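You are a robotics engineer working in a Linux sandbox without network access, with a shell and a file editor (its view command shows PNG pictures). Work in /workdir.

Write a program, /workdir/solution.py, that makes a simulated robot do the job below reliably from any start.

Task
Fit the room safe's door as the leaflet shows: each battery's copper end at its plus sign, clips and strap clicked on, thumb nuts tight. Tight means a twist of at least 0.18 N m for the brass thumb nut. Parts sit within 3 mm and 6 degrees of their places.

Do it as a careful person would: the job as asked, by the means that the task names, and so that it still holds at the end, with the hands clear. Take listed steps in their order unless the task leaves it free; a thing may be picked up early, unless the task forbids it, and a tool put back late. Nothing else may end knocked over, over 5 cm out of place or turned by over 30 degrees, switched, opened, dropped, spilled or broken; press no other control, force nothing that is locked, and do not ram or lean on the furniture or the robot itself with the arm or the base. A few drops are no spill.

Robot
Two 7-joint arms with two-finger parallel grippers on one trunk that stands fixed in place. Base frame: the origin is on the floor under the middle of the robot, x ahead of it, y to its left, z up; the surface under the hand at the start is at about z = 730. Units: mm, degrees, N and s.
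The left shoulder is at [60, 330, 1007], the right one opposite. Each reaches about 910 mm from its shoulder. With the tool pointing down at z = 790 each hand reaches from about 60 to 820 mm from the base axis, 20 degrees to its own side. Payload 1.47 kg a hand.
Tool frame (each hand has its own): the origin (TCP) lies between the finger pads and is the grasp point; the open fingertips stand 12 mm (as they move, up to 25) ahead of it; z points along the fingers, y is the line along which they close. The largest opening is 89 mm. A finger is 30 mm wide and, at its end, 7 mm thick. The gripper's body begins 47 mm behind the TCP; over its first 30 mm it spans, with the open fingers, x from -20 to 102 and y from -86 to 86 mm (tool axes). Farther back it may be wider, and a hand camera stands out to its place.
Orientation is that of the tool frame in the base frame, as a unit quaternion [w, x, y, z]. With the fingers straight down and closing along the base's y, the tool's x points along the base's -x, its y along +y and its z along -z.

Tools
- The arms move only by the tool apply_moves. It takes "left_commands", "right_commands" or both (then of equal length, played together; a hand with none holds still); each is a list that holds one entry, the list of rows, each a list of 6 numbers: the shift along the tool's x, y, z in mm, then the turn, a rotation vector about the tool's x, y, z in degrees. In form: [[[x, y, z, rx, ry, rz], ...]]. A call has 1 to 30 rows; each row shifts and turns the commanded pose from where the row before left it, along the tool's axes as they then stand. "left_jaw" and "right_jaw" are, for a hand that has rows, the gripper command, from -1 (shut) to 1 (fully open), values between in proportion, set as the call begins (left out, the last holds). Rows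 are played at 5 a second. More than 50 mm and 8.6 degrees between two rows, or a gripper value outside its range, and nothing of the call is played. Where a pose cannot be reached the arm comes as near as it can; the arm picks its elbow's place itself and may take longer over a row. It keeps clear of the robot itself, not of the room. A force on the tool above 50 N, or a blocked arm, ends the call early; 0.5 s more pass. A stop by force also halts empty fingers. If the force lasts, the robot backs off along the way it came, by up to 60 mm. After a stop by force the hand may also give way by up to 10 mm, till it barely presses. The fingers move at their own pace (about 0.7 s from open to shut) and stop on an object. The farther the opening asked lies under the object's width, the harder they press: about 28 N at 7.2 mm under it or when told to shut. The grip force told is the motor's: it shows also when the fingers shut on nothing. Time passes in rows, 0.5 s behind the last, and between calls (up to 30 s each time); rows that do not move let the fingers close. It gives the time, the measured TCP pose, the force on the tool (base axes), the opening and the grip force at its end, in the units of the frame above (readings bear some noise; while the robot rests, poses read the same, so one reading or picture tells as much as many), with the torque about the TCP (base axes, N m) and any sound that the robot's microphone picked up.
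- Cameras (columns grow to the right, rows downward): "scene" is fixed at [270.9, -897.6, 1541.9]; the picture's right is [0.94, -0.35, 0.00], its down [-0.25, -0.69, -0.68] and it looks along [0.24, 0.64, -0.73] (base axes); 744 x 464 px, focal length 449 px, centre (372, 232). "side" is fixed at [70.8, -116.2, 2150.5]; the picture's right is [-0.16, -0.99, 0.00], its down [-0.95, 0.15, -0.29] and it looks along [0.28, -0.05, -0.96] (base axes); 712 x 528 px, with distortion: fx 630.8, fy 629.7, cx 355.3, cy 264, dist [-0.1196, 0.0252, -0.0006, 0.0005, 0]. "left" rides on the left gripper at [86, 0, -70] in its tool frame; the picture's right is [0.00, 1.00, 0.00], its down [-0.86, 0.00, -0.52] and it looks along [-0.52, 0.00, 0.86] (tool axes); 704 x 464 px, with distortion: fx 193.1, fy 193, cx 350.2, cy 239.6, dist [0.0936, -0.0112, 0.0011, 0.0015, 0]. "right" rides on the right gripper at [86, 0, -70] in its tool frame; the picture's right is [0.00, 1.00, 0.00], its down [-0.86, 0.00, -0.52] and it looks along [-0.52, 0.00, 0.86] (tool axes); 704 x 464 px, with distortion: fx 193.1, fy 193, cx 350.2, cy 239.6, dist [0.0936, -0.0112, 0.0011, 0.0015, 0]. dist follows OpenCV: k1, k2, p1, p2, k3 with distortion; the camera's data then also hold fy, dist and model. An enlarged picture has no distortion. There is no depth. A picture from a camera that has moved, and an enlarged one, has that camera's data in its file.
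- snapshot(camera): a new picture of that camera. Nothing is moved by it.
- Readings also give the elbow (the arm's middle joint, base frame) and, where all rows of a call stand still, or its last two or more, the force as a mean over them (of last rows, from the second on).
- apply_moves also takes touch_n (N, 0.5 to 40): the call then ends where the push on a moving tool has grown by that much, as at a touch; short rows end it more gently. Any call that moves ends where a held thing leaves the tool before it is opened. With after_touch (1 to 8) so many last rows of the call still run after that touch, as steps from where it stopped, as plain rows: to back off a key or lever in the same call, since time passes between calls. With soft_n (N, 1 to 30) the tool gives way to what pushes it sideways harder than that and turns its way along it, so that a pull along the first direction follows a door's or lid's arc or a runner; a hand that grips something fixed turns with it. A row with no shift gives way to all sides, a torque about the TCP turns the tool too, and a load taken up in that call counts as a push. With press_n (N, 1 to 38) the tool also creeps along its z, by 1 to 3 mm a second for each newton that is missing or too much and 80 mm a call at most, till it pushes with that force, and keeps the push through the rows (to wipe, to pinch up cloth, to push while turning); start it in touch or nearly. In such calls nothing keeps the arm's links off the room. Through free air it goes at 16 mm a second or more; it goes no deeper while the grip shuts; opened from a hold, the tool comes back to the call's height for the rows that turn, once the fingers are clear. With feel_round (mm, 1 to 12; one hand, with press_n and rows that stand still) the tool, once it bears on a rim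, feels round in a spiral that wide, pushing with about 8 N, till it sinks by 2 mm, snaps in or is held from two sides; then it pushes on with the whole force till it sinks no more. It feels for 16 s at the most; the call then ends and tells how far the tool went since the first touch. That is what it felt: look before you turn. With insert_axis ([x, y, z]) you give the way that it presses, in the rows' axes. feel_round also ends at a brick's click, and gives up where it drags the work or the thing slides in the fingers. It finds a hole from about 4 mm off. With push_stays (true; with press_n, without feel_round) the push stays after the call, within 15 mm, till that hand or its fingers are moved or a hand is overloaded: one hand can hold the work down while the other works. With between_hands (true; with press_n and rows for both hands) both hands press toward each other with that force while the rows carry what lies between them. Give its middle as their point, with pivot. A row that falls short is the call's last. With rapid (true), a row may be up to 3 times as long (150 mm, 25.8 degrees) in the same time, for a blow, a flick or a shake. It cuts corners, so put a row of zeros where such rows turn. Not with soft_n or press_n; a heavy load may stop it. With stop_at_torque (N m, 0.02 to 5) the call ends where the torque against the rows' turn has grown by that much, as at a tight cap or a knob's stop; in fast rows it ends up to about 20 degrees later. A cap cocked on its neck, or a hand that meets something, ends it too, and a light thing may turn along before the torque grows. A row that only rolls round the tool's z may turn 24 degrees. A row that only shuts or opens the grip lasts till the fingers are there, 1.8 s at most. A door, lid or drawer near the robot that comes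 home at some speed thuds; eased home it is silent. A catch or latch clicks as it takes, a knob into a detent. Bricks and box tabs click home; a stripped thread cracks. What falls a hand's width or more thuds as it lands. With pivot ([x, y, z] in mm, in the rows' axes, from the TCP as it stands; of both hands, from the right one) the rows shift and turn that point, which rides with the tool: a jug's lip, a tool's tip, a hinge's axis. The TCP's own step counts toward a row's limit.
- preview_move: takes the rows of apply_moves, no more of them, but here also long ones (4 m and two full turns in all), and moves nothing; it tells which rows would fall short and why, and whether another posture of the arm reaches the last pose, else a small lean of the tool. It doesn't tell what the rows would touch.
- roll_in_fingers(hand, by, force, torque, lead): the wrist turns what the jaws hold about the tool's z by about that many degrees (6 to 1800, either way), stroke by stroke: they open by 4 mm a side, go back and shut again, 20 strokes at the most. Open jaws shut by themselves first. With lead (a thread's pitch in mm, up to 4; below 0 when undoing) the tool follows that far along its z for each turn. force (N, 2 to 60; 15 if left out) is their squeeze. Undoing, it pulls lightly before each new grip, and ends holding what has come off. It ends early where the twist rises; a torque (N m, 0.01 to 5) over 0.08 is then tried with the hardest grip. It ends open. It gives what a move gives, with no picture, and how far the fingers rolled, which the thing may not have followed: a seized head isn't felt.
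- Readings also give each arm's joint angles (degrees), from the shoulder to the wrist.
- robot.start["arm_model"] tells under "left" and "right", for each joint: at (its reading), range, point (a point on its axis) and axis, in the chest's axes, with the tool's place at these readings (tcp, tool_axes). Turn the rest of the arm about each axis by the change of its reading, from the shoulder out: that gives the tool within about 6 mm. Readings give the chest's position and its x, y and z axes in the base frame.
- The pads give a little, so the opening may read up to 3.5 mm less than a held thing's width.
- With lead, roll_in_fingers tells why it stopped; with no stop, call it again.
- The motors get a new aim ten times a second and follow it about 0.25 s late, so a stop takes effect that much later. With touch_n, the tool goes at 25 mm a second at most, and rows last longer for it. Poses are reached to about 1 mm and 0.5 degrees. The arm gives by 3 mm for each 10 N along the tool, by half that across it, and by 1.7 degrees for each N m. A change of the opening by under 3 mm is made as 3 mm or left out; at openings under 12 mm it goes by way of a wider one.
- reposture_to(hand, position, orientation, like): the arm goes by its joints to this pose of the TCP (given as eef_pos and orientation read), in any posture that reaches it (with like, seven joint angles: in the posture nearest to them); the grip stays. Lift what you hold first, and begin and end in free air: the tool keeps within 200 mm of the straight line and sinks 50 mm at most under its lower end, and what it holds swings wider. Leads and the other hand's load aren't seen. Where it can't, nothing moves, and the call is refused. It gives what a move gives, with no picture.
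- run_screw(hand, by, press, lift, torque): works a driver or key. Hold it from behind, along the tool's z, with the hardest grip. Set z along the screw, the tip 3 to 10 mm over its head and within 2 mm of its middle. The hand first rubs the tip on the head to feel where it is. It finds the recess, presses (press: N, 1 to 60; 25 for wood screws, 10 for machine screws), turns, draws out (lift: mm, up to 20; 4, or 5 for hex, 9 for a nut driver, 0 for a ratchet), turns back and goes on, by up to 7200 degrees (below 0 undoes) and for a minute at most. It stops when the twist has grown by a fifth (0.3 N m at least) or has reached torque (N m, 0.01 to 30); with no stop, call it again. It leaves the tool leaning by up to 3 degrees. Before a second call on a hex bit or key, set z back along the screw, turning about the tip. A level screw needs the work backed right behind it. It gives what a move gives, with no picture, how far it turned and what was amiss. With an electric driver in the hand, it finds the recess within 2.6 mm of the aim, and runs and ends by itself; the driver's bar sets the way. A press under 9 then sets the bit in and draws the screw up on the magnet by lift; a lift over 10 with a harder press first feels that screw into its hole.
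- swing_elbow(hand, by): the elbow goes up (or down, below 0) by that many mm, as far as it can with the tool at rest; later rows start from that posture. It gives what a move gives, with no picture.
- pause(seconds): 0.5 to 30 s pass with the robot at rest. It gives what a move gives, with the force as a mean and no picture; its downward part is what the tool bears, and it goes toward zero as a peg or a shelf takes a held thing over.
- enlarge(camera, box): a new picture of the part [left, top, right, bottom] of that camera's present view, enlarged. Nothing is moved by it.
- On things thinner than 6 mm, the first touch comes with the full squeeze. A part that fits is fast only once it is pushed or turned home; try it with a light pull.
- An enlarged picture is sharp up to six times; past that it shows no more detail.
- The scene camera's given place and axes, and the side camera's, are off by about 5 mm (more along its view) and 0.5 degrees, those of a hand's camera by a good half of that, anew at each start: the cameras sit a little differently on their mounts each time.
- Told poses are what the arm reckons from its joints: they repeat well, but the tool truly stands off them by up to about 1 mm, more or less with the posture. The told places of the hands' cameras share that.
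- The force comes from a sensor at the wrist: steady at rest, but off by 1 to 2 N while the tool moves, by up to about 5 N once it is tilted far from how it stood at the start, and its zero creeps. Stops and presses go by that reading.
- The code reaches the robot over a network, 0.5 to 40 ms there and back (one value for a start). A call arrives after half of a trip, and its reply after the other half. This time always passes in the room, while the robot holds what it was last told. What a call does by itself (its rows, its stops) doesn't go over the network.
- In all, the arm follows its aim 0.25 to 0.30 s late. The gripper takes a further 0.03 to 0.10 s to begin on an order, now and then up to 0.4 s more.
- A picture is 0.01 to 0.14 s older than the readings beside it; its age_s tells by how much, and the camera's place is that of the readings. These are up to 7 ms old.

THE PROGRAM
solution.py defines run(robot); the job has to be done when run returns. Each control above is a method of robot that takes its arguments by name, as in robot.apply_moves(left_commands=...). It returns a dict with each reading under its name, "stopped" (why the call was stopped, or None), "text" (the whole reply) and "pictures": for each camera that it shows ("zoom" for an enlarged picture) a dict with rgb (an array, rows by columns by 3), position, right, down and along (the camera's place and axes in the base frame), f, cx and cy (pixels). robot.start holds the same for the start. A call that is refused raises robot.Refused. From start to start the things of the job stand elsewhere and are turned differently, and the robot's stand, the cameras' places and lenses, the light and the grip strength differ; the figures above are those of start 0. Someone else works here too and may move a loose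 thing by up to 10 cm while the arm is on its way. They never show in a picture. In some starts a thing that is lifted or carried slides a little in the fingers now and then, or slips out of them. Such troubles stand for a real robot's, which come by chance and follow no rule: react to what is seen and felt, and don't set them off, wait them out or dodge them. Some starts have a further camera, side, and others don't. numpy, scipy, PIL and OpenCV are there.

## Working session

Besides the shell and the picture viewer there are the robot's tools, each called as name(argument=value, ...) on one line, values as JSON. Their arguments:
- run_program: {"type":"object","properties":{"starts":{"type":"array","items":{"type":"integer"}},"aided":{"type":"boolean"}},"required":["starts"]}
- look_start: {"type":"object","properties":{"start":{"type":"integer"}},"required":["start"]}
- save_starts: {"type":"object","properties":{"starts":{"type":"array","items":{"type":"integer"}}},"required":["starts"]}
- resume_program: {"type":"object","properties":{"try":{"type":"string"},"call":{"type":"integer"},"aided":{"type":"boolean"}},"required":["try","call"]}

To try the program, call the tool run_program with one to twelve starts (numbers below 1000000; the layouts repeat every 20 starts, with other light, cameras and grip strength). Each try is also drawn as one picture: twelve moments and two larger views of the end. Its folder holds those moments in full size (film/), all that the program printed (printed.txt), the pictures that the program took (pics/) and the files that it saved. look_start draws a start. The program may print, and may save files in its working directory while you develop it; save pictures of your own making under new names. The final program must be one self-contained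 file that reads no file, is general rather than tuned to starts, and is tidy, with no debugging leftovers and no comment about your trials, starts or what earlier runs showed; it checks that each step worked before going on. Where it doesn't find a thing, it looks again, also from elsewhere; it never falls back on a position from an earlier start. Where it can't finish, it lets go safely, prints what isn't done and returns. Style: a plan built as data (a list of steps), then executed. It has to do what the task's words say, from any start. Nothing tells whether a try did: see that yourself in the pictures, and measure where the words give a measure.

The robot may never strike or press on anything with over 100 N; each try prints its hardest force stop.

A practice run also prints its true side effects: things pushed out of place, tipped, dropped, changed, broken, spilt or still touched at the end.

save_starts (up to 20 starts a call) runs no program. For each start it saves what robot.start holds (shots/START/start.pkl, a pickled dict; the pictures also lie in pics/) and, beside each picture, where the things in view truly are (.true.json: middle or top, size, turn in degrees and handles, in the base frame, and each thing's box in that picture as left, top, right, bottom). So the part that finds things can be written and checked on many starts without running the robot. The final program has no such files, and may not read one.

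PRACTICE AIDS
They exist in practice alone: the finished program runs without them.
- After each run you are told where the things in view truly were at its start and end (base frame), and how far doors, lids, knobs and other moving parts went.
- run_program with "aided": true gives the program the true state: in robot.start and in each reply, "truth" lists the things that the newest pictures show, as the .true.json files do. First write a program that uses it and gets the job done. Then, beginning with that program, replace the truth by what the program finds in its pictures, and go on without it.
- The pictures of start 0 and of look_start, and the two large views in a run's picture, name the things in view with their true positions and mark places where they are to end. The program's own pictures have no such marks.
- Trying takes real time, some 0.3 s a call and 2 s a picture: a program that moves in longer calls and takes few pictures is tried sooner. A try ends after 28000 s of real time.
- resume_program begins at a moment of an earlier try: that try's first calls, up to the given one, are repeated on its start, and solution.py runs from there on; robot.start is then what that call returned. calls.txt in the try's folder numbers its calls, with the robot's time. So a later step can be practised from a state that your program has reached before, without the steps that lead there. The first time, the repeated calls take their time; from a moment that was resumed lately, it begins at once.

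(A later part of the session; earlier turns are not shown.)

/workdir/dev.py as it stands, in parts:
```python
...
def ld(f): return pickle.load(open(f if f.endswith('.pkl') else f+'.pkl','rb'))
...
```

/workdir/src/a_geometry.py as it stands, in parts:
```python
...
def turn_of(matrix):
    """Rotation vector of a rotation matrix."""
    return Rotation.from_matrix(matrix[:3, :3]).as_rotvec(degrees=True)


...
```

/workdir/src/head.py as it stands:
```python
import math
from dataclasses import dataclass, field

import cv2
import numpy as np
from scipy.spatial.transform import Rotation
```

```bash
cd /workdir && cat dev.py doorfit.py partfit.py t.py dimfit.py; cat lib1.py truth.py mont.py
```

```text
import glob,pickle,sys,os
_src=open('/workdir/src/head.py').read()+''.join(open(f).read() for f in sorted(glob.glob('/workdir/src/[a-z]_*.py')))
exec(compile(_src,'/workdir/solution.py','exec'))
np.set_printoptions(precision=2,suppress=True,linewidth=170)
def ld(f): return pickle.load(open(f if f.endswith('.pkl') else f+'.pkl','rb'))
def ortho(pic,frame,xr,yr,z,s=4,grid=10):
    xs=np.arange(xr[0],xr[1],1/s); ys=np.arange(yr[1],yr[0],-1/s)
    X,Y=np.meshgrid(xs,ys); P=carry(frame,np.dstack([X,Y,X*0+z]))
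    im=sample(pic.rgb,pic.project(P))[:,:,::-1].copy()
    im=(255*(im/255.)**0.7).astype(np.uint8); o=im.copy()
    for x in range(-(-xr[0]//grid)*grid,xr[1],grid):
        u=int((x-xr[0])*s); cv2.line(o,(u,0),(u,im.shape[0]),(0,255,255) if x%50 else (0,0,255),1)
    for y in range(-(-yr[0]//grid)*grid,yr[1],grid):
        v=int((yr[1]-y)*s); cv2.line(o,(0,v),(im.shape[1],v),(0,255,255) if y%50 else (0,0,255),1)
    im=cv2.addWeighted(im,.75,o,.25,0)
    for x in range(-(-xr[0]//grid)*grid,xr[1],grid): cv2.putText(im,str(x),(int((x-xr[0])*s)-8,10),0,.33,(255,255,255),1)
    for y in range(-(-yr[0]//grid)*grid,yr[1],grid): cv2.putText(im,str(y),(0,int((yr[1]-y)*s)+3),0,.33,(255,255,255),1)
    return im
def overlay(pic,items,k=1,gamma=.7,im=None):
    if im is None: im=cv2.resize((255*(pic.rgb[:,:,::-1]/255.)**gamma).astype(np.uint8),None,fx=k,fy=k,interpolation=cv2.INTER_CUBIC)
    for i,it in enumerate(items):
        P,T,W=pic.contour(it[0],it[1],it[2] if len(it)>2 else ())
        for u,v in (pic.project(P)+.5)*k-.5: cv2.circle(im,(int(u*16),int(v*16)),12,[(0,0,255),(255,0,255),(0,255,0),(255,255,0)][i%4],-1,cv2.LINE_AA,4)
    return im
def tile(ims,cols,out='/workdir/tmp/m.png',labels=None):
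    H=max(i.shape[0] for i in ims); W=max(i.shape[1] for i in ims); rows=-(-len(ims)//cols)
    M=np.zeros((rows*H,cols*W,3),np.uint8)
    for k,im in enumerate(ims):
        M[k//cols*H:k//cols*H+im.shape[0],k%cols*W:k%cols*W+im.shape[1]]=im
        if labels: cv2.putText(M,str(labels[k]),(k%cols*W+3,k//cols*H+14),0,.45,(0,255,255),1)
    cv2.imwrite(out,M)
from dimfit import *
DP=dict(pz=4,L=150,Wd=95,rz=14,rt=3,gy=48,gx0=54,gw=27,gz=9,sx=55.5,st=3,sw=18,sz=15,rx=70.5,rl=25,ry=10.5,rtk=3,rz2=12,cx=124,cl=16,cy=11,ct=3.5,cz=28,
 px=21,py=72,hr=7.5,hz=26,sr=3,stz=41,g1x=21,g1y=4,g2x=21,g2y=-33.5,wr=7,wz=7,pr=2.5,pinz=26,kx=-46,ky=72,kr=14,ki=10.5,kz=12,
 mx=-29,my=35,ml=42,mw=31,mil=36,miw=25,mz=8,bx=-33,by=-50,bdx=21.5,bdy=15.5,br=4.5,br2=3,bz=10,bpr=1.5,bpz=18,
 hx=-110.5,hy=1,hp=22,hfz=7,dl=44,dw=8,hl=60,hw=91,het=3,hez=15,hst=3,hsz=12,dvw=6.5,dvz=10,tl=18,ty=43,tt=3,tz=24,lx=-108,ly=-74,ll=62,lw=24,hgx=-155,hgr=6,hgz=8,hgy=60,hgl=36)
def door(p):
    p=NS(p); s=Shape(3)
    s.box((0,0),(2*p.L,2*p.Wd),0,p.pz,weight=0)
    s.outline([(p.L,-p.Wd+4),(p.L,p.Wd-4)],p.pz,.5)
    for k in (1,-1):
        s.box((0,k*(p.Wd-p.rt/2)),(2*p.L,p.rt),0,p.rz,bevel=.3,weight=.5)
        s.box(((p.gx0+p.L)/2,k*p.gy),(p.L-p.gx0,p.gw),p.pz,p.gz,bevel=.3,foot=False)
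        s.box((p.sx,k*p.gy),(p.st,p.sw),p.gz,p.sz,bevel=.3,foot=False)
        for j in (1,-1):
            s.box((p.rx,k*p.gy+j*p.ry),(p.rl,p.rtk),p.gz,p.rz2,bevel=.3,foot=False)
            s.box((p.cx,k*p.gy+j*p.cy),(p.cl,p.ct),p.gz,p.cz,bevel=.3,foot=False)
            c=(p.bx+k*p.bdx,p.by+j*p.bdy)
            s.rod(c,p.br if k==j else p.br2,p.pz,p.bz)
            if k==j: s.rod(c,p.bpr,p.bz,p.bpz,bevel=.7,foot=False)
        s.prism([np.array([p.px,k*p.py])+bearing(30+60*i)[:2]*p.hr for i in range(6)],p.pz,p.hz)
        s.rod((p.px,k*p.py),p.sr,p.hz,p.stz,bevel=.7,foot=False)
        s.box((p.hx+k*(p.hl-p.het)/2,p.hy),(p.het,p.hw),p.pz,p.hez,bevel=.3,weight=.5)
        s.box((p.hx,p.hy+k*(p.hw-p.hst)/2),(p.hl-2*p.het,p.hst),p.pz,p.hsz,bevel=.3,weight=.5)
        s.box((p.hx,p.hy+k*p.ty),(p.tl,p.tt),p.hsz,p.tz,bevel=.3,weight=.5,foot=False)
        s.rod((-p.hgz,k*p.hgy),p.hgr,-p.hgl/2,p.hgl/2,frame=pose((p.hgx,k*p.hgy,p.hgz),(90,0,0))@pose((p.hgz,-k*p.hgy,0)),weight=.5)
    s.box((-p.L+p.rt/2,0),(p.rt,2*p.Wd),0,p.rz,bevel=.3,weight=.5)
    for c in ((p.g1x,p.g1y),(p.g2x,p.g2y)):
        s.rod(c,p.wr,p.pz,p.wz,foot=False); s.rod(c,p.pr,p.wz,p.pinz,bevel=.7,foot=False)
    s.rod((p.kx,p.ky),p.kr,p.pz,p.kz,bevel=.3); s.circle((p.kx,p.ky),p.ki,p.kz)
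    s.box((p.mx,p.my),(p.ml,p.mw),p.pz,p.mz,bevel=.3); s.outline(rect((p.mx,p.my),(p.mil,p.miw)),p.mz)
    for i in range(4):
        s.outline(rect((p.hx,p.hy+(i-1.5)*p.hp),(p.dl+.6,p.dw+.6)),p.hfz,.5); s.outline(rect((p.hx,p.hy+(i-1.5)*p.hp),(p.dl-.6,p.dw-.6)),p.hfz,.5)
    for i in range(3): s.box((p.hx,p.hy+(i-1)*p.hp),(p.hl-2*p.het,p.dvw),p.hfz,p.dvz,bevel=.3,weight=.5,foot=False)
    s.outline(rect((p.lx,p.ly),(p.ll,p.lw)),p.pz+.2)
    return s
if __name__=='__main__':
    D=[ld(f'runs/006_start0/d{k}') for k in range(16) if k!=8]
    F=flat(602.5,-194.5,730,95)
    par,F,M,pics=dimfit(door,DP,[],D,F,np.eye(4),[4,4,3,3,2,2,1.5],True)
    free=[k for k in DP if k not in('L',)]
    par,F,M,pics=dimfit(door,par,free,D,F,M,[2,1.5,1.5,1,1,.7,.7,.5,.5,.35,.35,.25],True,pics=pics,cam_sd=(.4,.08))
    pickle.dump((par,F,M),open('tmp/door.pkl','wb'))
    S=door(par); tile([overlay(pics[i],[(S,F)],1.35) for i in (3,5,8,12)],2)
from dimfit import *
def teeth(n,root,tip,wr,wt):
    pts=[]
    for i in range(n):
        a=360*i/n
        for r,d in ((root,-wr),(tip,-wt),(tip,wt),(root,wr)): pts.append(bearing(a+d*360/n)[:2]*r)
    return pts
def bar(p):
    p=NS(p); s=Shape(1.5)
    s.box((p.x0+p.hl/2,0),(p.hl,p.hw),0,p.hz,bevel=.5); s.rod((p.px,0),p.pr,p.hz,p.pz,bevel=.7,foot=False)
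    s.rod((0,0),p.r,p.x0+p.hl,p.x1,bevel=1.,frame=pose((0,0,p.az),(0,90,0)),foot=False); return s
def clip(p):
    p=NS(p); s=Shape(1)
    s.box((0,0),(p.w,p.l),p.h-p.t,p.h,bevel=.8)
    for k in (1,-1): s.box((0,k*(p.l-p.lt)/2),(p.w,p.lt),0,p.h-p.t+.8,bevel=.8)
    return s
def plate(p):
    p=NS(p); s=Shape(1.5)
    s.box((0,0),(p.w,p.l),0,p.t,bevel=.3); s.box((0,0),(p.rw,p.rl),p.t,p.h,bevel=.8,foot=False)
    for k in (1,-1): s.circle((0,k*p.hy),p.hr,p.t)
    return s
def barrel(p):
    p=NS(p); s=Shape(1)
    s.rod((0,0),p.r,0,p.z1,bevel=.5); s.rod((0,0),p.R,p.z1,p.h,bevel=.8); s.circle((0,0),p.r1,p.h); s.circle((0,0),p.r2,p.h); return s
def nut(p):
    p=NS(p); s=Shape(1)
    s.rod((0,0),p.r,0,p.h,bevel=.3); s.circle((0,0),p.hr,p.h); return s
def gear(n):
  def f(p):
    p=NS(p); s=Shape(1)
    s.rod((0,0),p.root,0,p.t,weight=0); s.outline(teeth(n,p.root,p.tip,p.wr/10,p.wt/10),p.t); s.rod((0,0),p.r,p.t,p.h,bevel=.3,foot=False); s.circle((0,0),p.hr,p.h); return s
  return f
def motor(p):
    p=NS(p); s=Shape(1.2); A=pose((0,0,p.az),(0,90,0))
    s.box(((p.x0+p.x1)/2,0),(p.x1-p.x0,p.w),0,p.h,bevel=p.b); s.outline([(p.cx,-8),(p.cx,8)],p.h)
    s.rod((0,0),p.sr,p.x1,p.w0,frame=A,foot=False); s.rod((0,0),p.wr,p.w0,p.w1,frame=A,weight=.3); return s
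def board(p):
    p=NS(p); s=Shape(1.2)
    s.box((0,0),(p.l,p.w),0,p.t); s.box((p.rx,p.ry),(p.rl,p.rw),p.t,p.h,bevel=.6); s.rod((p.cx,p.cy),p.cr,p.t,p.cz,bevel=.5)
    s.box((p.qx,p.qy),(p.q,p.q),p.t,p.qz)
    for k in (1,-1): s.circle((k*p.hx,k*p.hy),p.hr,p.t)
    return s
def batt(p):
    p=NS(p); s=Shape(1); A=pose((0,0,p.r),(0,90,0))
    s.rod((0,0),p.r,p.x0,p.x1,bevel=.4,frame=A); s.band(p.r,p.bx,A); s.rod((0,0),p.nr,p.x1,p.x2,bevel=.3,frame=A,foot=False,weight=.5); return s
def strap(p):
    p=NS(p); s=Shape(1.5)
    s.box((0,0),(p.w,p.l),p.h-p.t,p.h,bevel=.8)
    for k in (1,-1): s.box((0,k*(p.l-p.lt)/2),(p.w,p.lt),0,p.h-p.t+.8,bevel=.8)
    return s
PARTS={
'bar':(bar,dict(x0=-54,hl=24,hw=18,hz=18,px=-42,pr=3,pz=31,r=8,x1=54,az=9),(434,-426,65),['x0']),
'clip':(clip,dict(w=16,l=34,h=15,t=3,lt=3),(436,-540,1),[]),
'yoke':(plate,dict(w=22,l=120,t=3,rw=12,rl=40,h=17,hy=48,hr=3.8),(809,-483,-15),[]),
'bridge':(plate,dict(w=24,l=168,t=3,rw=12,rl=60,h=17,hy=72,hr=3.8),(587,-561,67),[]),
'barrel':(barrel,dict(r=10,R=11,z1=22,h=26,r1=6,r2=3.8),(452,-67,0),[]),
'nut':(nut,dict(r=13,h=10,hr=3.3),(498,-462,0),[]),
'sgear':(gear(15),dict(root=11,tip=13.5,wr=3,wt=1.5,t=11,r=6.5,h=17,hr=3.3),(510,1,5),[]),
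'lgear':(gear(30),dict(root=22,tip=24.5,wr=3,wt=1.5,t=11,r=6.5,h=17,hr=3.3),(415,87,-26),[]),
'motor':(motor,dict(x0=-39,x1=-3,w=24,h=20,b=3,cx=-35,az=10,sr=1.2,w0=14,w1=39,wr=4),(435,175,-50),['x0','b']),
'board':(board,dict(l=58,w=44,t=2,rx=0,ry=0,rl=19,rw=15,h=18,cx=-19,cy=12,cr=6,cz=10,qx=19,qy=-12,q=11,qz=4,hx=22,hy=15,hr=2.7),(524,225,68),[]),
'batt':(batt,dict(r=7,x0=-25,x1=24,bx=9,nr=2.5,x2=25),(508,101,-3),['x0']),
'strap':(strap,dict(w=18,l=95,h=14,t=3,lt=3),(722,232,35),[]),
}
if __name__=='__main__':
    MR=ld('tmp/door2.pkl')[2]
    ims=[]
    for n,(b,par,(x,y,a),fix) in PARTS.items():
        D=[ld(f) for f in sorted(glob.glob(f'runs/006_start0/{n}[0-9].pkl'))]
        p=Picture(D[0],MR if D[0]['hand']=='right' else np.eye(4))
        ims.append(cv2.resize(overlay(p,[(b(par),flat(x,y,730,a))]),None,fx=.65,fy=.65,interpolation=cv2.INTER_AREA))
    tile(ims,4,'tmp/m2.png')
from dimfit import *
MR=ld('tmp/door3.pkl')[2]
A={'left':[],'right':[]}
for f in glob.glob('runs/006_start0/*.pkl'):
    d=ld(f)
    if not isinstance(d,dict): continue
    T=pose(d['position']); T[:3,:3]=np.c_[d['right'],d['down'],d['along']]
    M=inverse(d['tool'])@T; A[d['hand']].append(np.r_[M[:3,3],M[:3,2]*100,M[:3,0]*100])
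for h in A: print(h,np.mean(A[h],0),np.std(A[h],0))
B=[]
for i in range(20):
    s=ld(f'shots/{i}/start.pkl')
    for h in A:
        d=s['pictures'][h]; q=s[h+'_orientation']; t=pose(s[h+'_eef_pos']); t[:3,:3]=Rotation.from_quat([*q[1:],q[0]]).as_matrix()
        T=pose(d['position']); T[:3,:3]=np.c_[d['right'],d['down'],d['along']]; M=inverse(t)@T; B.append(np.r_[M[:3,3],M[:3,2]*100,M[:3,0]*100])
print(np.mean(B,0),np.std(B,0))
m=np.mean(B,0); N=pose((m[0],0,m[2])); al=unit(np.array([m[3],0,m[5]])); N[:3,:3]=np.c_[[0,1,0],np.cross(al,[0,1,0]),al]; print(N, np.degrees(np.arctan2(-al[0],al[2])))
def fing(w):
  def f(p):
    p=NS(p); s=Shape(.7); tip=p.t0-p.L+np.sqrt(p.L**2-(w/2-p.c)**2)
    for k in (1,-1):
        for a,b in [((15,2.6,-p.za),(15,5.8,-p.za)),((15,p.yo,-2.5),(15,p.yo,-10)),((8,p.ro-3.5,-p.rz),(8,p.ro-.7,-p.rz)),((8,p.ro,-p.rz-1.5),(8,p.ro,-32)),((-11,p.yi,-p.pz),(11,p.yi,-p.pz)),((-p.px,p.yi,-4),(-p.px,p.yi,-20))]:
            a,b=[np.array([q[0],k*(w/2+q[1]),tip+q[2]]) for q in (a,b)]
            s._edge(s._along(a,b),unit(b-a),-UP,-UP,0)
    return s
  return f
par=dict(t0=25.3,L=56,c=8,za=1.2,yo=7,ro=14,rz=11,yi=0,pz=1.,px=14)
D=[ld('runs/006_start0/'+n) for n in ('jaw20','jaw46','jaw89')]; D.append(None); D.pop()
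P=[Picture(d,MR) for d in D]; free=['L','c','za','yo','ro','rz','yi','pz','px']; p0=dict(par)
for sp in [1,.7,.5,.3,.2,.15,.15,.1]:
    Js=[];R=[];Wt=[]
    for d,p in zip(D,P):
        T=p.told@inverse(N); f=fing(d['width']); S=f(par); pts=carry(T,S.edges[:,:3]); tg=S.edges[:,3:6]@T[:3,:3].T
        sd,o,s=p.edges_near(pts,tg,max(2.5*sp,1)); r,t=likeliest(o,s,sp)
        if d['width']>60: t=t*(np.abs(S.edges[:,0]-8)>.01)
        J=np.array([((carry(T,f({**par,k:par[k]+1e-5}).edges[:,:3])-pts)*sd).sum(1)/1e-5 for k in free]).T
        Js.append(J);R.append(r);Wt.append(t)
    J=np.vstack(Js);r=np.concatenate(R);w=np.concatenate(Wt)
    x=np.linalg.solve(J.T@(J*w[:,None])+np.eye(len(free))*.001,J.T@(w*r)); par.update({k:par[k]+v for k,v in zip(free,x)})
print({k:round(float(v),2) for k,v in par.items()},w.mean(),np.sqrt((w*r*r).sum()/w.sum()),[round(a.mean(),2) for a in Wt])
import re
E=[]
for l in open('runs/006_start0/printed.txt'):
    m=re.match(r'(\w+) \[([^\]]*)\] \[',l)
    if m and os.path.exists(f'runs/006_start0/{m[1]}.pkl'):
        d=ld('runs/006_start0/'+m[1]); T=pose(d['position']); T[:3,:3]=np.c_[d['right'],d['down'],d['along']]
        e=np.array(m[2].split(),float); c=(T@inverse(N))[:3,3]-d['tool'][:3,3]; E.append(np.r_[e,c,e+c])
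print('reading-cmd | cam-reading | cam-cmd',np.mean(E,0),np.std(E,0))
ims=[]
for d,p in zip(D,P):
    T=p.told@inverse(N); S=fing(d['width'])(par); k=3
    im=cv2.resize((255*(p.rgb[:,:,::-1]/255.)**.5).astype(np.uint8),None,fx=k,fy=k,interpolation=cv2.INTER_CUBIC)
    for u,v in (p.project(carry(T,S.edges[:,:3]))+.5)*k-.5: cv2.circle(im,(int(u*16),int(v*16)),12,(0,0,255),-1,cv2.LINE_AA,4)
    ims+=[im[480:950,150:650],im[480:950,1450:1950]] if d['width']>60 else [im[480:950,550:1050],im[480:950,1050:1550]]
tile(ims,4)
from dev import *
def raw(shape,eye):
    core, tangent, first, second = (shape.edges[:, i:i + 3] for i in (0, 3, 6, 9))
    view = unit(eye - core)
    sees = np.c_[(first * view).sum(1), (second * view).sum(1)]
    middle, side = first + second, unit(np.cross(tangent, view))
    curved = ~middle.any(1); crease = sees.min(1) > 0.05
    side[(side * middle).sum(1) < 0] *= -1
    points = core + np.where(crease[:, None], unit(middle), side) * shape.edges[:, 12:13]
    weight = shape.edges[:, 13] * np.where(crease, np.clip(1.3 - shape.edges[:, 12], 0, 1), 1)
    return points,tangent,weight,curved | (sees.max(1) > 0.15)
def finger_screen(d):
    w=d['width']; s=Shape(9)
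    tip=float(np.interp(w,[26,34,46,60,89],[25.3,24.5,23.4,21.1,12.1]))
    for k in (1,-1):
        s.box((0,k*(w/2+3.5)),(32,8),-60,tip+1,weight=0); s.box((0,k*(w/2+10)),(20,12),-60,tip-7,weight=0); s.box((0,k*(w/2+20)),(34,36),-60,tip-33,weight=0)
    return [(s,d['tool'])]
def dimfit(build,par,free,D,frame,mount,spreads,fit_mount=False,pose_sd=(5,5,.01,.01,.01,3),cam_sd=(.3,.05),par_sd=3,pics=None):
    if pics is None: pics=[Picture(d,mount,finger_screen(d)) for d in D]
    N=len(pics); K=len(free); own=np.zeros((N,6)); m=np.r_[mount[:3,3],turn_of(mount)]; tw=np.zeros(6); f0=frame; p0=dict(par)
    for sp in spreads:
        S=build(par); Sd=[]
        for k in free:
            for e in (1e-4,-1e-4):
                s=build({**par,k:par[k]+e})
                if len(s.edges)==len(S.edges): break
            Sd.append((s,e))
        rows=[];offs=[];st=[];ws=[]
        for i,p in enumerate(pics):
            p.camera=p.told@pose(m[:3],m[3:])@pose(own[i,:3],own[i,3:])
            eye=carry(inverse(frame),p.camera[:3,3]); P,T,W,keep=raw(S,eye)
            keep[keep]=~p.screened(carry(frame,P[keep])); keep[keep]=~S.hides(P[keep]+unit(eye-P[keep])*1.5,eye,-.1)
            Pw=carry(frame,P[keep]); sd,o,s=p.edges_near(Pw,T[keep]@frame[:3,:3].T,max(2.5*sp,.8))
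            J=np.zeros((len(Pw),K+12+6*N))
            for j,(s2,e) in enumerate(Sd): J[:,j]=(((raw(s2,eye)[0]-P)[keep]@frame[:3,:3].T)*sd).sum(1)/e
            J[:,K:K+6]=twist_rows(Pw,sd,frame); C=-twist_rows(Pw,sd,p.camera); J[:,K+6:K+12]=C; J[:,K+12+6*i:K+18+6*i]=C
            rows.append(J);offs.append(o);st.append(s);ws.append(W[keep])
        J=np.vstack(rows);o=np.vstack(offs);s=np.vstack(st);W=np.concatenate(ws)
        sds=np.r_[[par_sd]*K,pose_sd,[5]*3+[.5]*3 if fit_mount else [1e-4]*6,([cam_sd[0]]*3+[cam_sd[1]]*3)*N]
        cur=np.r_[[par[k]-p0[k] for k in free],tw,m-np.r_[mount[:3,3],turn_of(mount)],own.ravel()]
        x=np.zeros(J.shape[1])
        for _ in range(4):
            r,t=likeliest(o-(J@x)[:,None],s,sp); w=t*W/(sp*3)**2
            H=J.T@(J*w[:,None])+np.diag(1/sds**2); x+=np.linalg.solve(H,J.T@(w*r)-(cur+x)/sds**2)
        par={**par,**{k:par[k]+x[j] for j,k in enumerate(free)}}
        frame=frame@pose(x[K:K+3],x[K+3:K+6]); tw+=x[K:K+6]; m=m+x[K+6:K+12]; own+=x[K+12:].reshape(N,6)
    for i,p in enumerate(pics): p.camera=p.told@pose(m[:3],m[3:])@pose(own[i,:3],own[i,3:])
    sd=np.sqrt(np.diag(np.linalg.inv(H)))
    print('trust %.2f rms %.3f'%(np.average(t,weights=W),np.sqrt((t*r*r).sum()/t.sum())),'pose',frame[:3,3],turn_of(frame),'mount',m,'own',np.sqrt((own**2).mean(0)))
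    print(' '.join(f'{k}={par[k]:.2f}'+('?' if sd[j]>.2 else '') for j,k in enumerate(free)))
    return par,frame,pose(m[:3],m[3:]),pics
class NS:
    def __init__(s,d): s.__dict__=d
def rect(c,s): return np.array(c)+np.array([(-1,-1),(1,-1),(1,1),(-1,1)])*np.array(s)/2
ALONG_X=pose(rotation=(0,90,0))
import pickle, time
class Y:
    def __init__(s, robot):
        s.r=robot; s.last=dict(robot.start)
        ch=pose(s.last['chest position']); ch[:3,:3]=np.array(s.last['chest axes']).T
        s.ch={h:Chain(robot.start['arm_model'][h],ch) for h in ('left','right')}
        s.cmd={h:s.at(h) for h in s.ch}
    def upd(s,r): s.last.update(r); return r
    def at(s,h):
        q=s.last[h+'_orientation']; T=pose(s.last[h+'_eef_pos']); T[:3,:3]=Rotation.from_quat([*q[1:],q[0]]).as_matrix(); return T
    def jump(s,h,T):
        q=s.ch[h].solve(T); x,y,z,w=Rotation.from_matrix(T[:3,:3]).as_quat()
        r=s.upd(s.r.reposture_to(hand=h,position=T[:3,3].tolist(),orientation=[w,x,y,z],like=q.tolist())); s.cmd[h]=T; return r
    def go(s,h,T,step=48,jaw=None,**kw):
        A=s.cmd[h]; c=s.ch[h]; q=c.solve(T)
        if q is None: print('no ik',T[:3,3]); return None
        y0,l0=yaw_and_lean(A); y1,l1=yaw_and_lean(T)
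        want=c.azimuth(T)-c.azimuth(A)-c.sense*(q[6]-s.last[h+'_joint angles'][6])
        dy=want+wrap(y1-y0-want)
        n=int(max(1,np.ceil(np.linalg.norm(T[:3,3]-A[:3,3])/step),np.ceil(np.hypot(dy,np.linalg.norm(l1-l0))/8.2)))
        rows=[];P=A
        for t in np.arange(1,n+1)/n:
            Q=hand_pose(A[:3,3]*(1-t)+T[:3,3]*t,y0+dy*t,l0*(1-t)+l1*t); D=inverse(P)@Q; rows.append([*map(float,D[:3,3]),*map(float,turn_of(D))]); P=Q
        s.cmd[h]=T
        while rows:
            a={h+'_commands':[rows[:30]]}
            if jaw is not None: a[h+'_jaw']=jaw
            r=s.upd(s.r.apply_moves(**a,**kw)); rows=rows[30:]
            if r['stopped']: s.cmd[h]=s.at(h); break
        return r
    def save(s,name,pic,h=None):
        pic=dict(pic); pic['tool']=s.at(h) if h in s.ch else None; pic['hand']=h; pic['width']=s.last.get(f'{h}_width')
        cv2.imwrite(name+'.png',pic['rgb'][:,:,::-1]); pickle.dump(pic,open(name+'.pkl','wb'))
    def zc(s,h,name,k,u=350,v=239):
        w=704/k/2; hh=464/k/2
        r=s.r.enlarge(camera=h,box=[int(u-w),int(v-hh),int(u+w),int(v+hh)]); s.save(name,r['pictures']['zoom'],h)
    def view(s,h,target,dist,yaw,pitch,k,name,v=190):
        T=hand_pose((0,0,0),yaw,lean_toward(yaw,pitch)); a=unit(np.array([-0.5166,0,0.8562])+np.array([-0.8562,0,-0.5166])*(v-239.6)/193)
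        T[:3,3]=np.array(target)-T[:3,:3]@(a*dist+[86,0,-70])
        if T[2,3]<800: T[:3,3]-=T[:3,:3]@a*(800-T[2,3])/-(T[:3,:3]@a)[2]
        r=s.go(h,T)
        if r: s.zc(h,name,k,v=v); print(name,np.round(s.at(h)[:3,3]-T[:3,3],1),s.last[h+'_joint angles'],r['stopped'])
import json,glob
def things(i):
    out={}
    for c in ['scene','right','left','side']:
        try: t=json.load(open(f'/workdir/shots/{i}/pics/000_{c}.true.json'))['things']
        except FileNotFoundError: continue
        for x in t: out[(x['name'],tuple(x['centre']))]=x
    return list(out.values())
import sys,cv2,numpy as np
# mont.py out cols scale files...
out=sys.argv[1]; cols=int(sys.argv[2]); sc=float(sys.argv[3]); fs=sys.argv[4:]
rot=False
if fs[0]=='rot': rot=True; fs=fs[1:]
ims=[]
for f in fs:
    im=cv2.imread(f)
    if rot: im=im[::-1,::-1].copy()
    im=cv2.resize(im,None,fx=sc,fy=sc,interpolation=cv2.INTER_AREA if sc<1 else cv2.INTER_CUBIC)
    cv2.putText(im,'/'.join(f.split('/')[-2:])[:-4],(3,14),0,0.45,(0,255,255),1); ims.append(im)
H=max(i.shape[0] for i in ims); W=max(i.shape[1] for i in ims)
rows=(len(ims)+cols-1)//cols
M=np.zeros((rows*H,cols*W,3),np.uint8)
for k,im in enumerate(ims): M[k//cols*H:k//cols*H+im.shape[0],k%cols*W:k%cols*W+im.shape[1]]=im
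cv2.imwrite(out,M)
```

View /workdir/start0/pics/000_side.png

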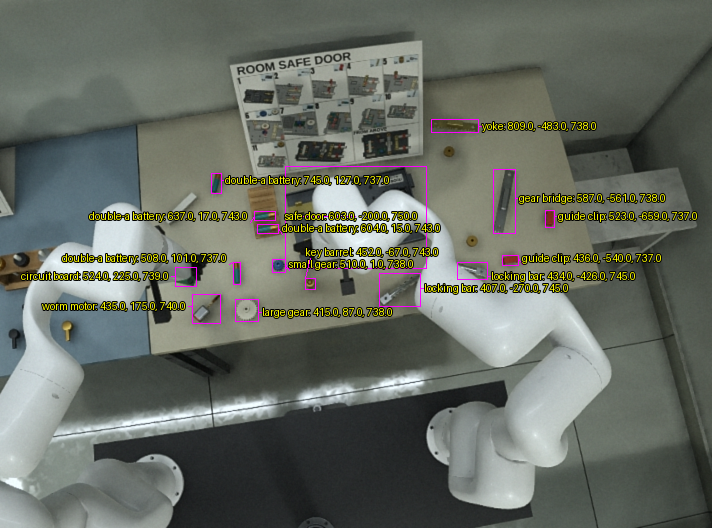

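View /workdir/tmp/leaf.png

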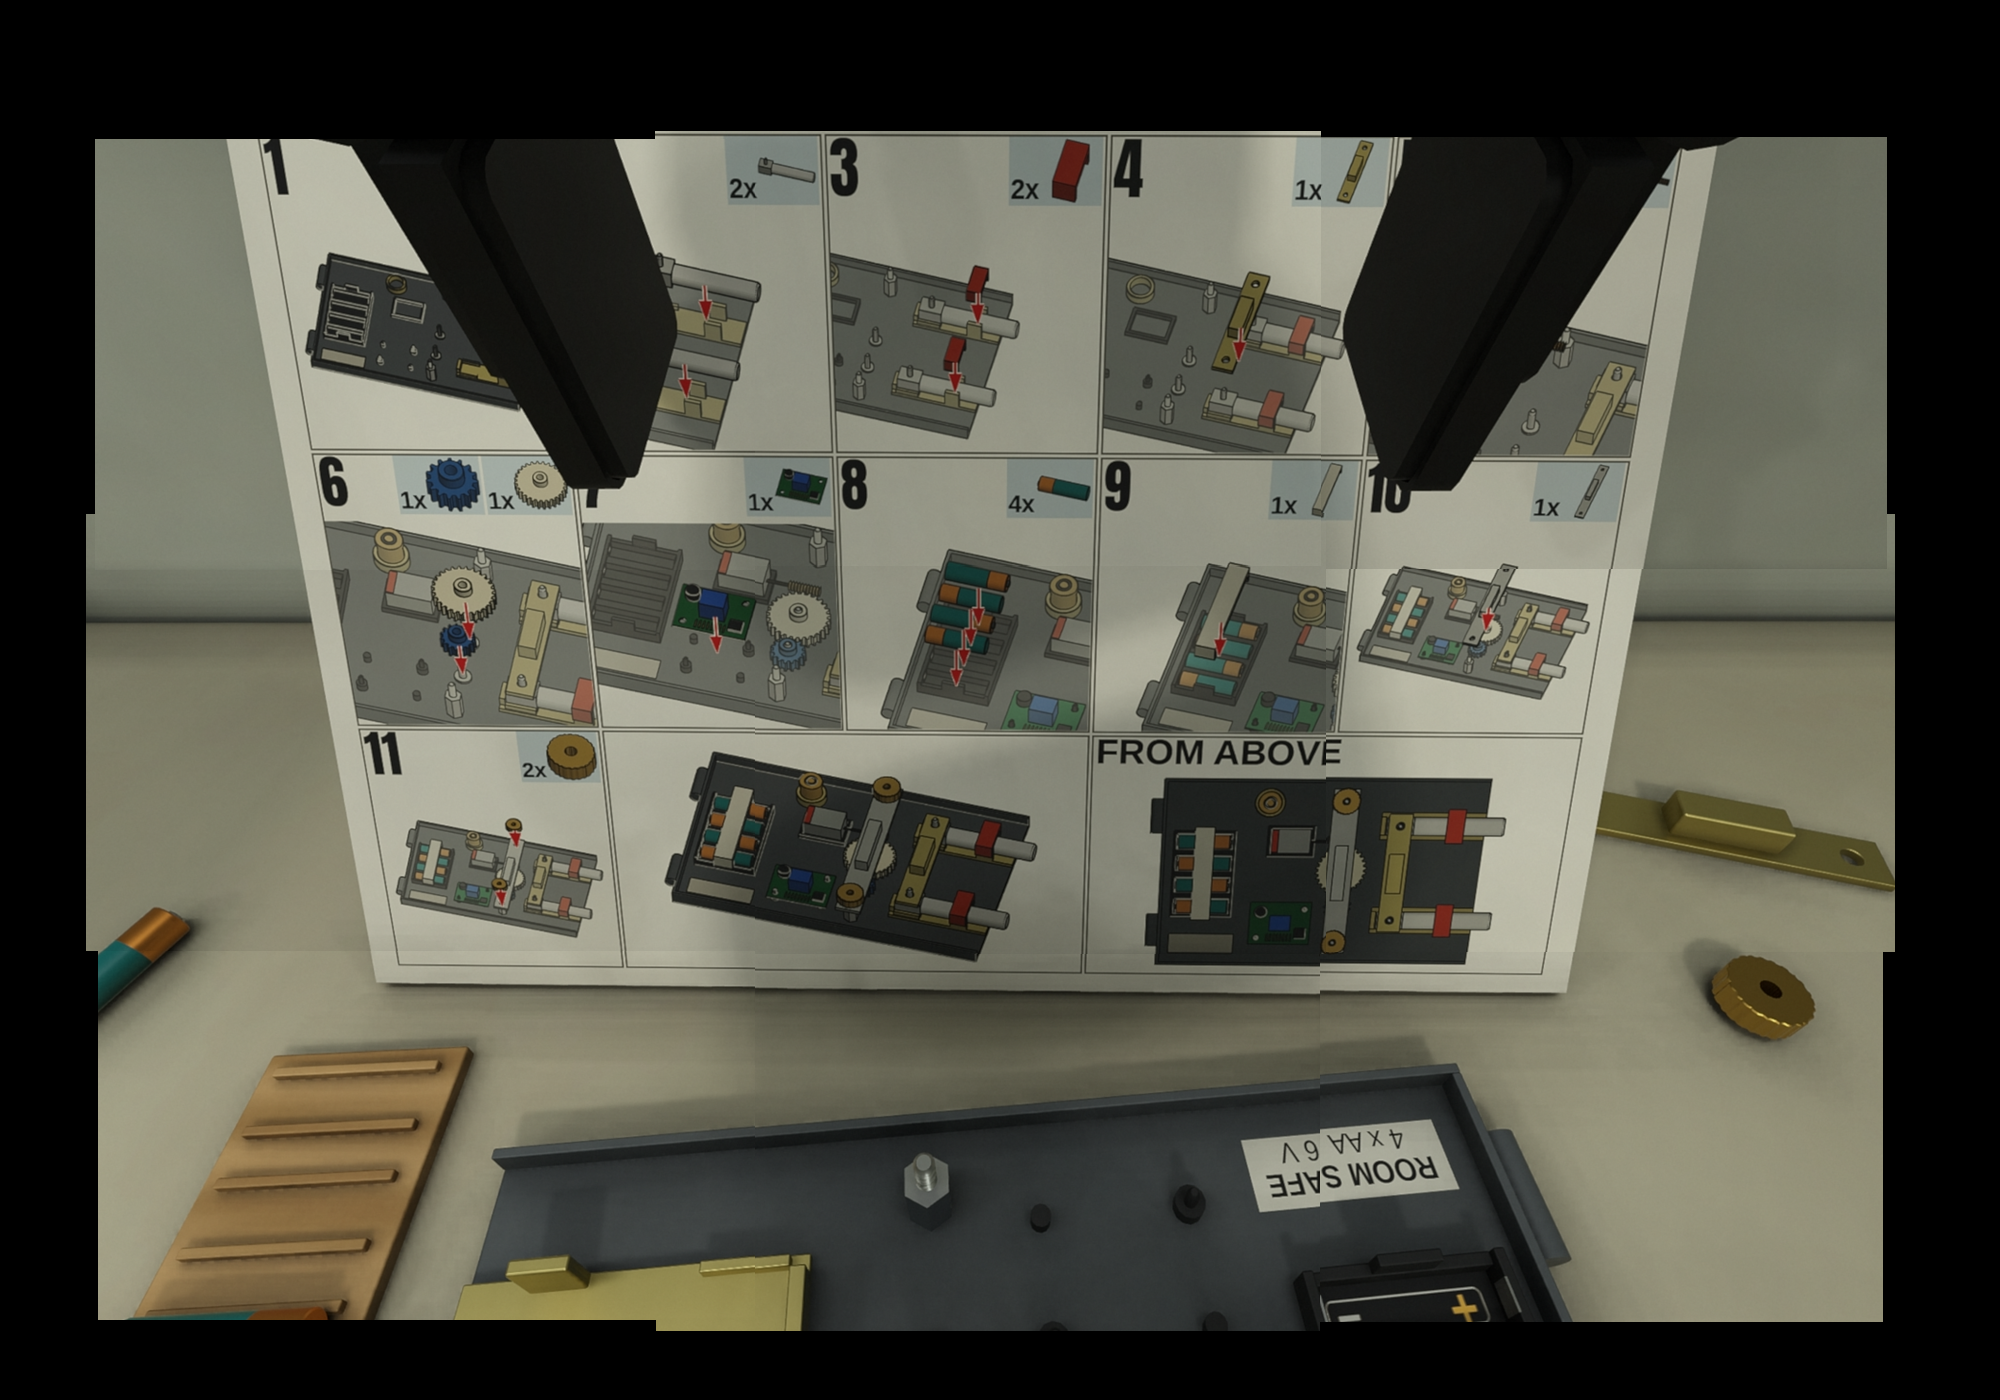

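```bash
cd /workdir && python -c "
from dev import *
par,F,M=ld('tmp/door3.pkl'); print({k:round(float(v),2) for k,v in par.items()})
P=ld('tmp/parts.pkl')
for k,v in P.items():
    p=v[0] if isinstance(v,tuple) else v
    print(k,{a:round(float(b),2) for a,b in p.items()}, (v[1][:3,3],turn_of(v[1])) if isinstance(v,tuple) else '')
s=ld('shots/0/start.pkl'); print(s.keys()); print({k:(v if k!='rgb' else v.shape) for k,v in s['pictures']['right'].items()}); print(s['arm_model']['right'])
d=ld('runs/006_start0/grip0'); print({k:(v if k!='rgb' else v.shape) for k,v in d.items()})
for i in range(20):
    s=ld(f'shots/{i}/start.pkl'); p=s['pictures']; print(i,s['left_eef_pos'],s['right_eef_pos'],p['right']['f'],p['left']['f'],p['right']['rgb'].shape,p['scene']['position'],'side' in p)
"; ls runs/006_start0 | tr '\n' ' '
```

```text
{'pz': 5.0, 'L': 149.78, 'Wd': 94.99, 'rz': 14.72, 'rt': 3.0, 'gy': 48.0, 'gx0': 53.98, 'gw': 26.96, 'gz': 8.61, 'sx': 56.31, 'st': 4.16, 'sw': 17.9, 'sz': 16.59, 'rx': 71.73, 'rl': 24.9, 'ry': 11.17, 'rtk': 2.74, 'rz2': 13.57, 'cx': 123.06, 'cl': 15.52, 'cy': 11.49, 'ct': 3.67, 'cz': 27.31, 'px': 20.0, 'py': 72.0, 'hr': 7.11, 'hz': 26.97, 'sr': 2.96, 'stz': 40.44, 'g1x': 20.1, 'g1y': 3.93, 'g2x': 20.11, 'g2y': -33.05, 'wr': 7.01, 'wz': 7.03, 'pr': 2.9, 'pinz': 24.69, 'kx': -49.81, 'ky': 69.68, 'kr': 13.34, 'ki': 11.01, 'kz': 13.75, 'mx': -29.88, 'my': 34.07, 'ml': 43.98, 'mw': 30.92, 'mil': 37.34, 'miw': 25.42, 'mz': 9.81, 'bx': -33.9, 'by': -50.05, 'bdx': 22.0, 'bdy': 15.0, 'br': 4.38, 'br2': 2.91, 'bz': 10.85, 'bpr': 1.88, 'bpz': 17.92, 'hx': -109.85, 'hy': 0.02, 'hp': 22.02, 'hfz': 7.38, 'dl': 43.92, 'dw': 8.02, 'hl': 58.03, 'hw': 87.98, 'het': 2.96, 'hez': 16.68, 'hst': 3.25, 'hsz': 13.6, 'dvw': 5.74, 'dvz': 13.05, 'tl': 17.79, 'ty': 42.5, 'tt':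 2.89, 'tz': 22.27, 'lx': -107.88, 'ly': -72.01, 'll': 62.29, 'lw': 20.26, 'hgx': -154.84, 'hgr': 5.83, 'hgz': 6.97, 'hgy': 57.96, 'hgl': 34.1}
bar0.pkl bar0.png bar1.pkl bar1.png bar2.pkl bar2.png barrel0.pkl barrel0.png barrel1.pkl barrel1.png barrel2.pkl barrel2.png batt0.pkl batt0.png batt1.pkl batt1.png batt2.pkl batt2.png board0.pkl board0.png board1.pkl board1.png board2.pkl board2.png bridge0.pkl bridge0.png bridge2.pkl bridge2.png calls.txt clip0.pkl clip0.png clip1.pkl clip1.png clip2.pkl clip2.png d0.pkl d0.png d1.pkl d1.png d10.pkl d10.png d11.pkl d11.png d12.pkl d12.png d13.pkl d13.png d14.pkl d14.png d15.pkl d15.png d2.pkl d2.png d3.pkl d3.png d4.pkl d4.png d5.pkl d5.png d6.pkl d6.png d7.pkl d7.png d9.pkl d9.png film film.png grip0.pkl grip0.png grip0_r.pkl grip1.pkl grip1.png grip1_r.pkl grip2.pkl grip2.png grip2_r.pkl grip3.pkl grip3.png grip3_r.pkl jaw0.pkl jaw0.png jaw20.pkl jaw20.png jaw46.pkl jaw46.png jaw89.pkl jaw89.png leaf1.pkl leaf1.png lgear0.pkl lgear0.png lgear1.pkl lgear1.png lgear2.pkl lgear2.png motor0.pkl motor0.png motor1.pkl motor1.png motor2.pkl motor2.png nut0.pkl nut0.png nut1.pkl nut1.png nut2.pkl nut2.png pics printed.txt rack0.pkl rack0.png rack1.pkl rack1.png rack2.pkl rack2.png sgear0.pkl sgear0.png sgear1.pkl sgear1.png sgear2.pkl sgear2.png solution.py strap0.pkl strap0.png strap1.pkl strap1.png strap2.pkl strap2.png yoke0.pkl yoke0.png yoke1.pkl yoke1.png Traceback (most recent call last):
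  File "<string>", line 5, in <module>
    for k,v in P.items():
               ^^^^^^^
AttributeError: 'tuple' object has no attribute 'items'
```

```bash
cd /workdir && python mont.py tmp/m.png 4 0.62 $(for i in 1 2 3 5 7 8 11 13 14 15 17 19; do echo shots/$i/pics/000_scene.png; done)
```

```text
(no output)
```

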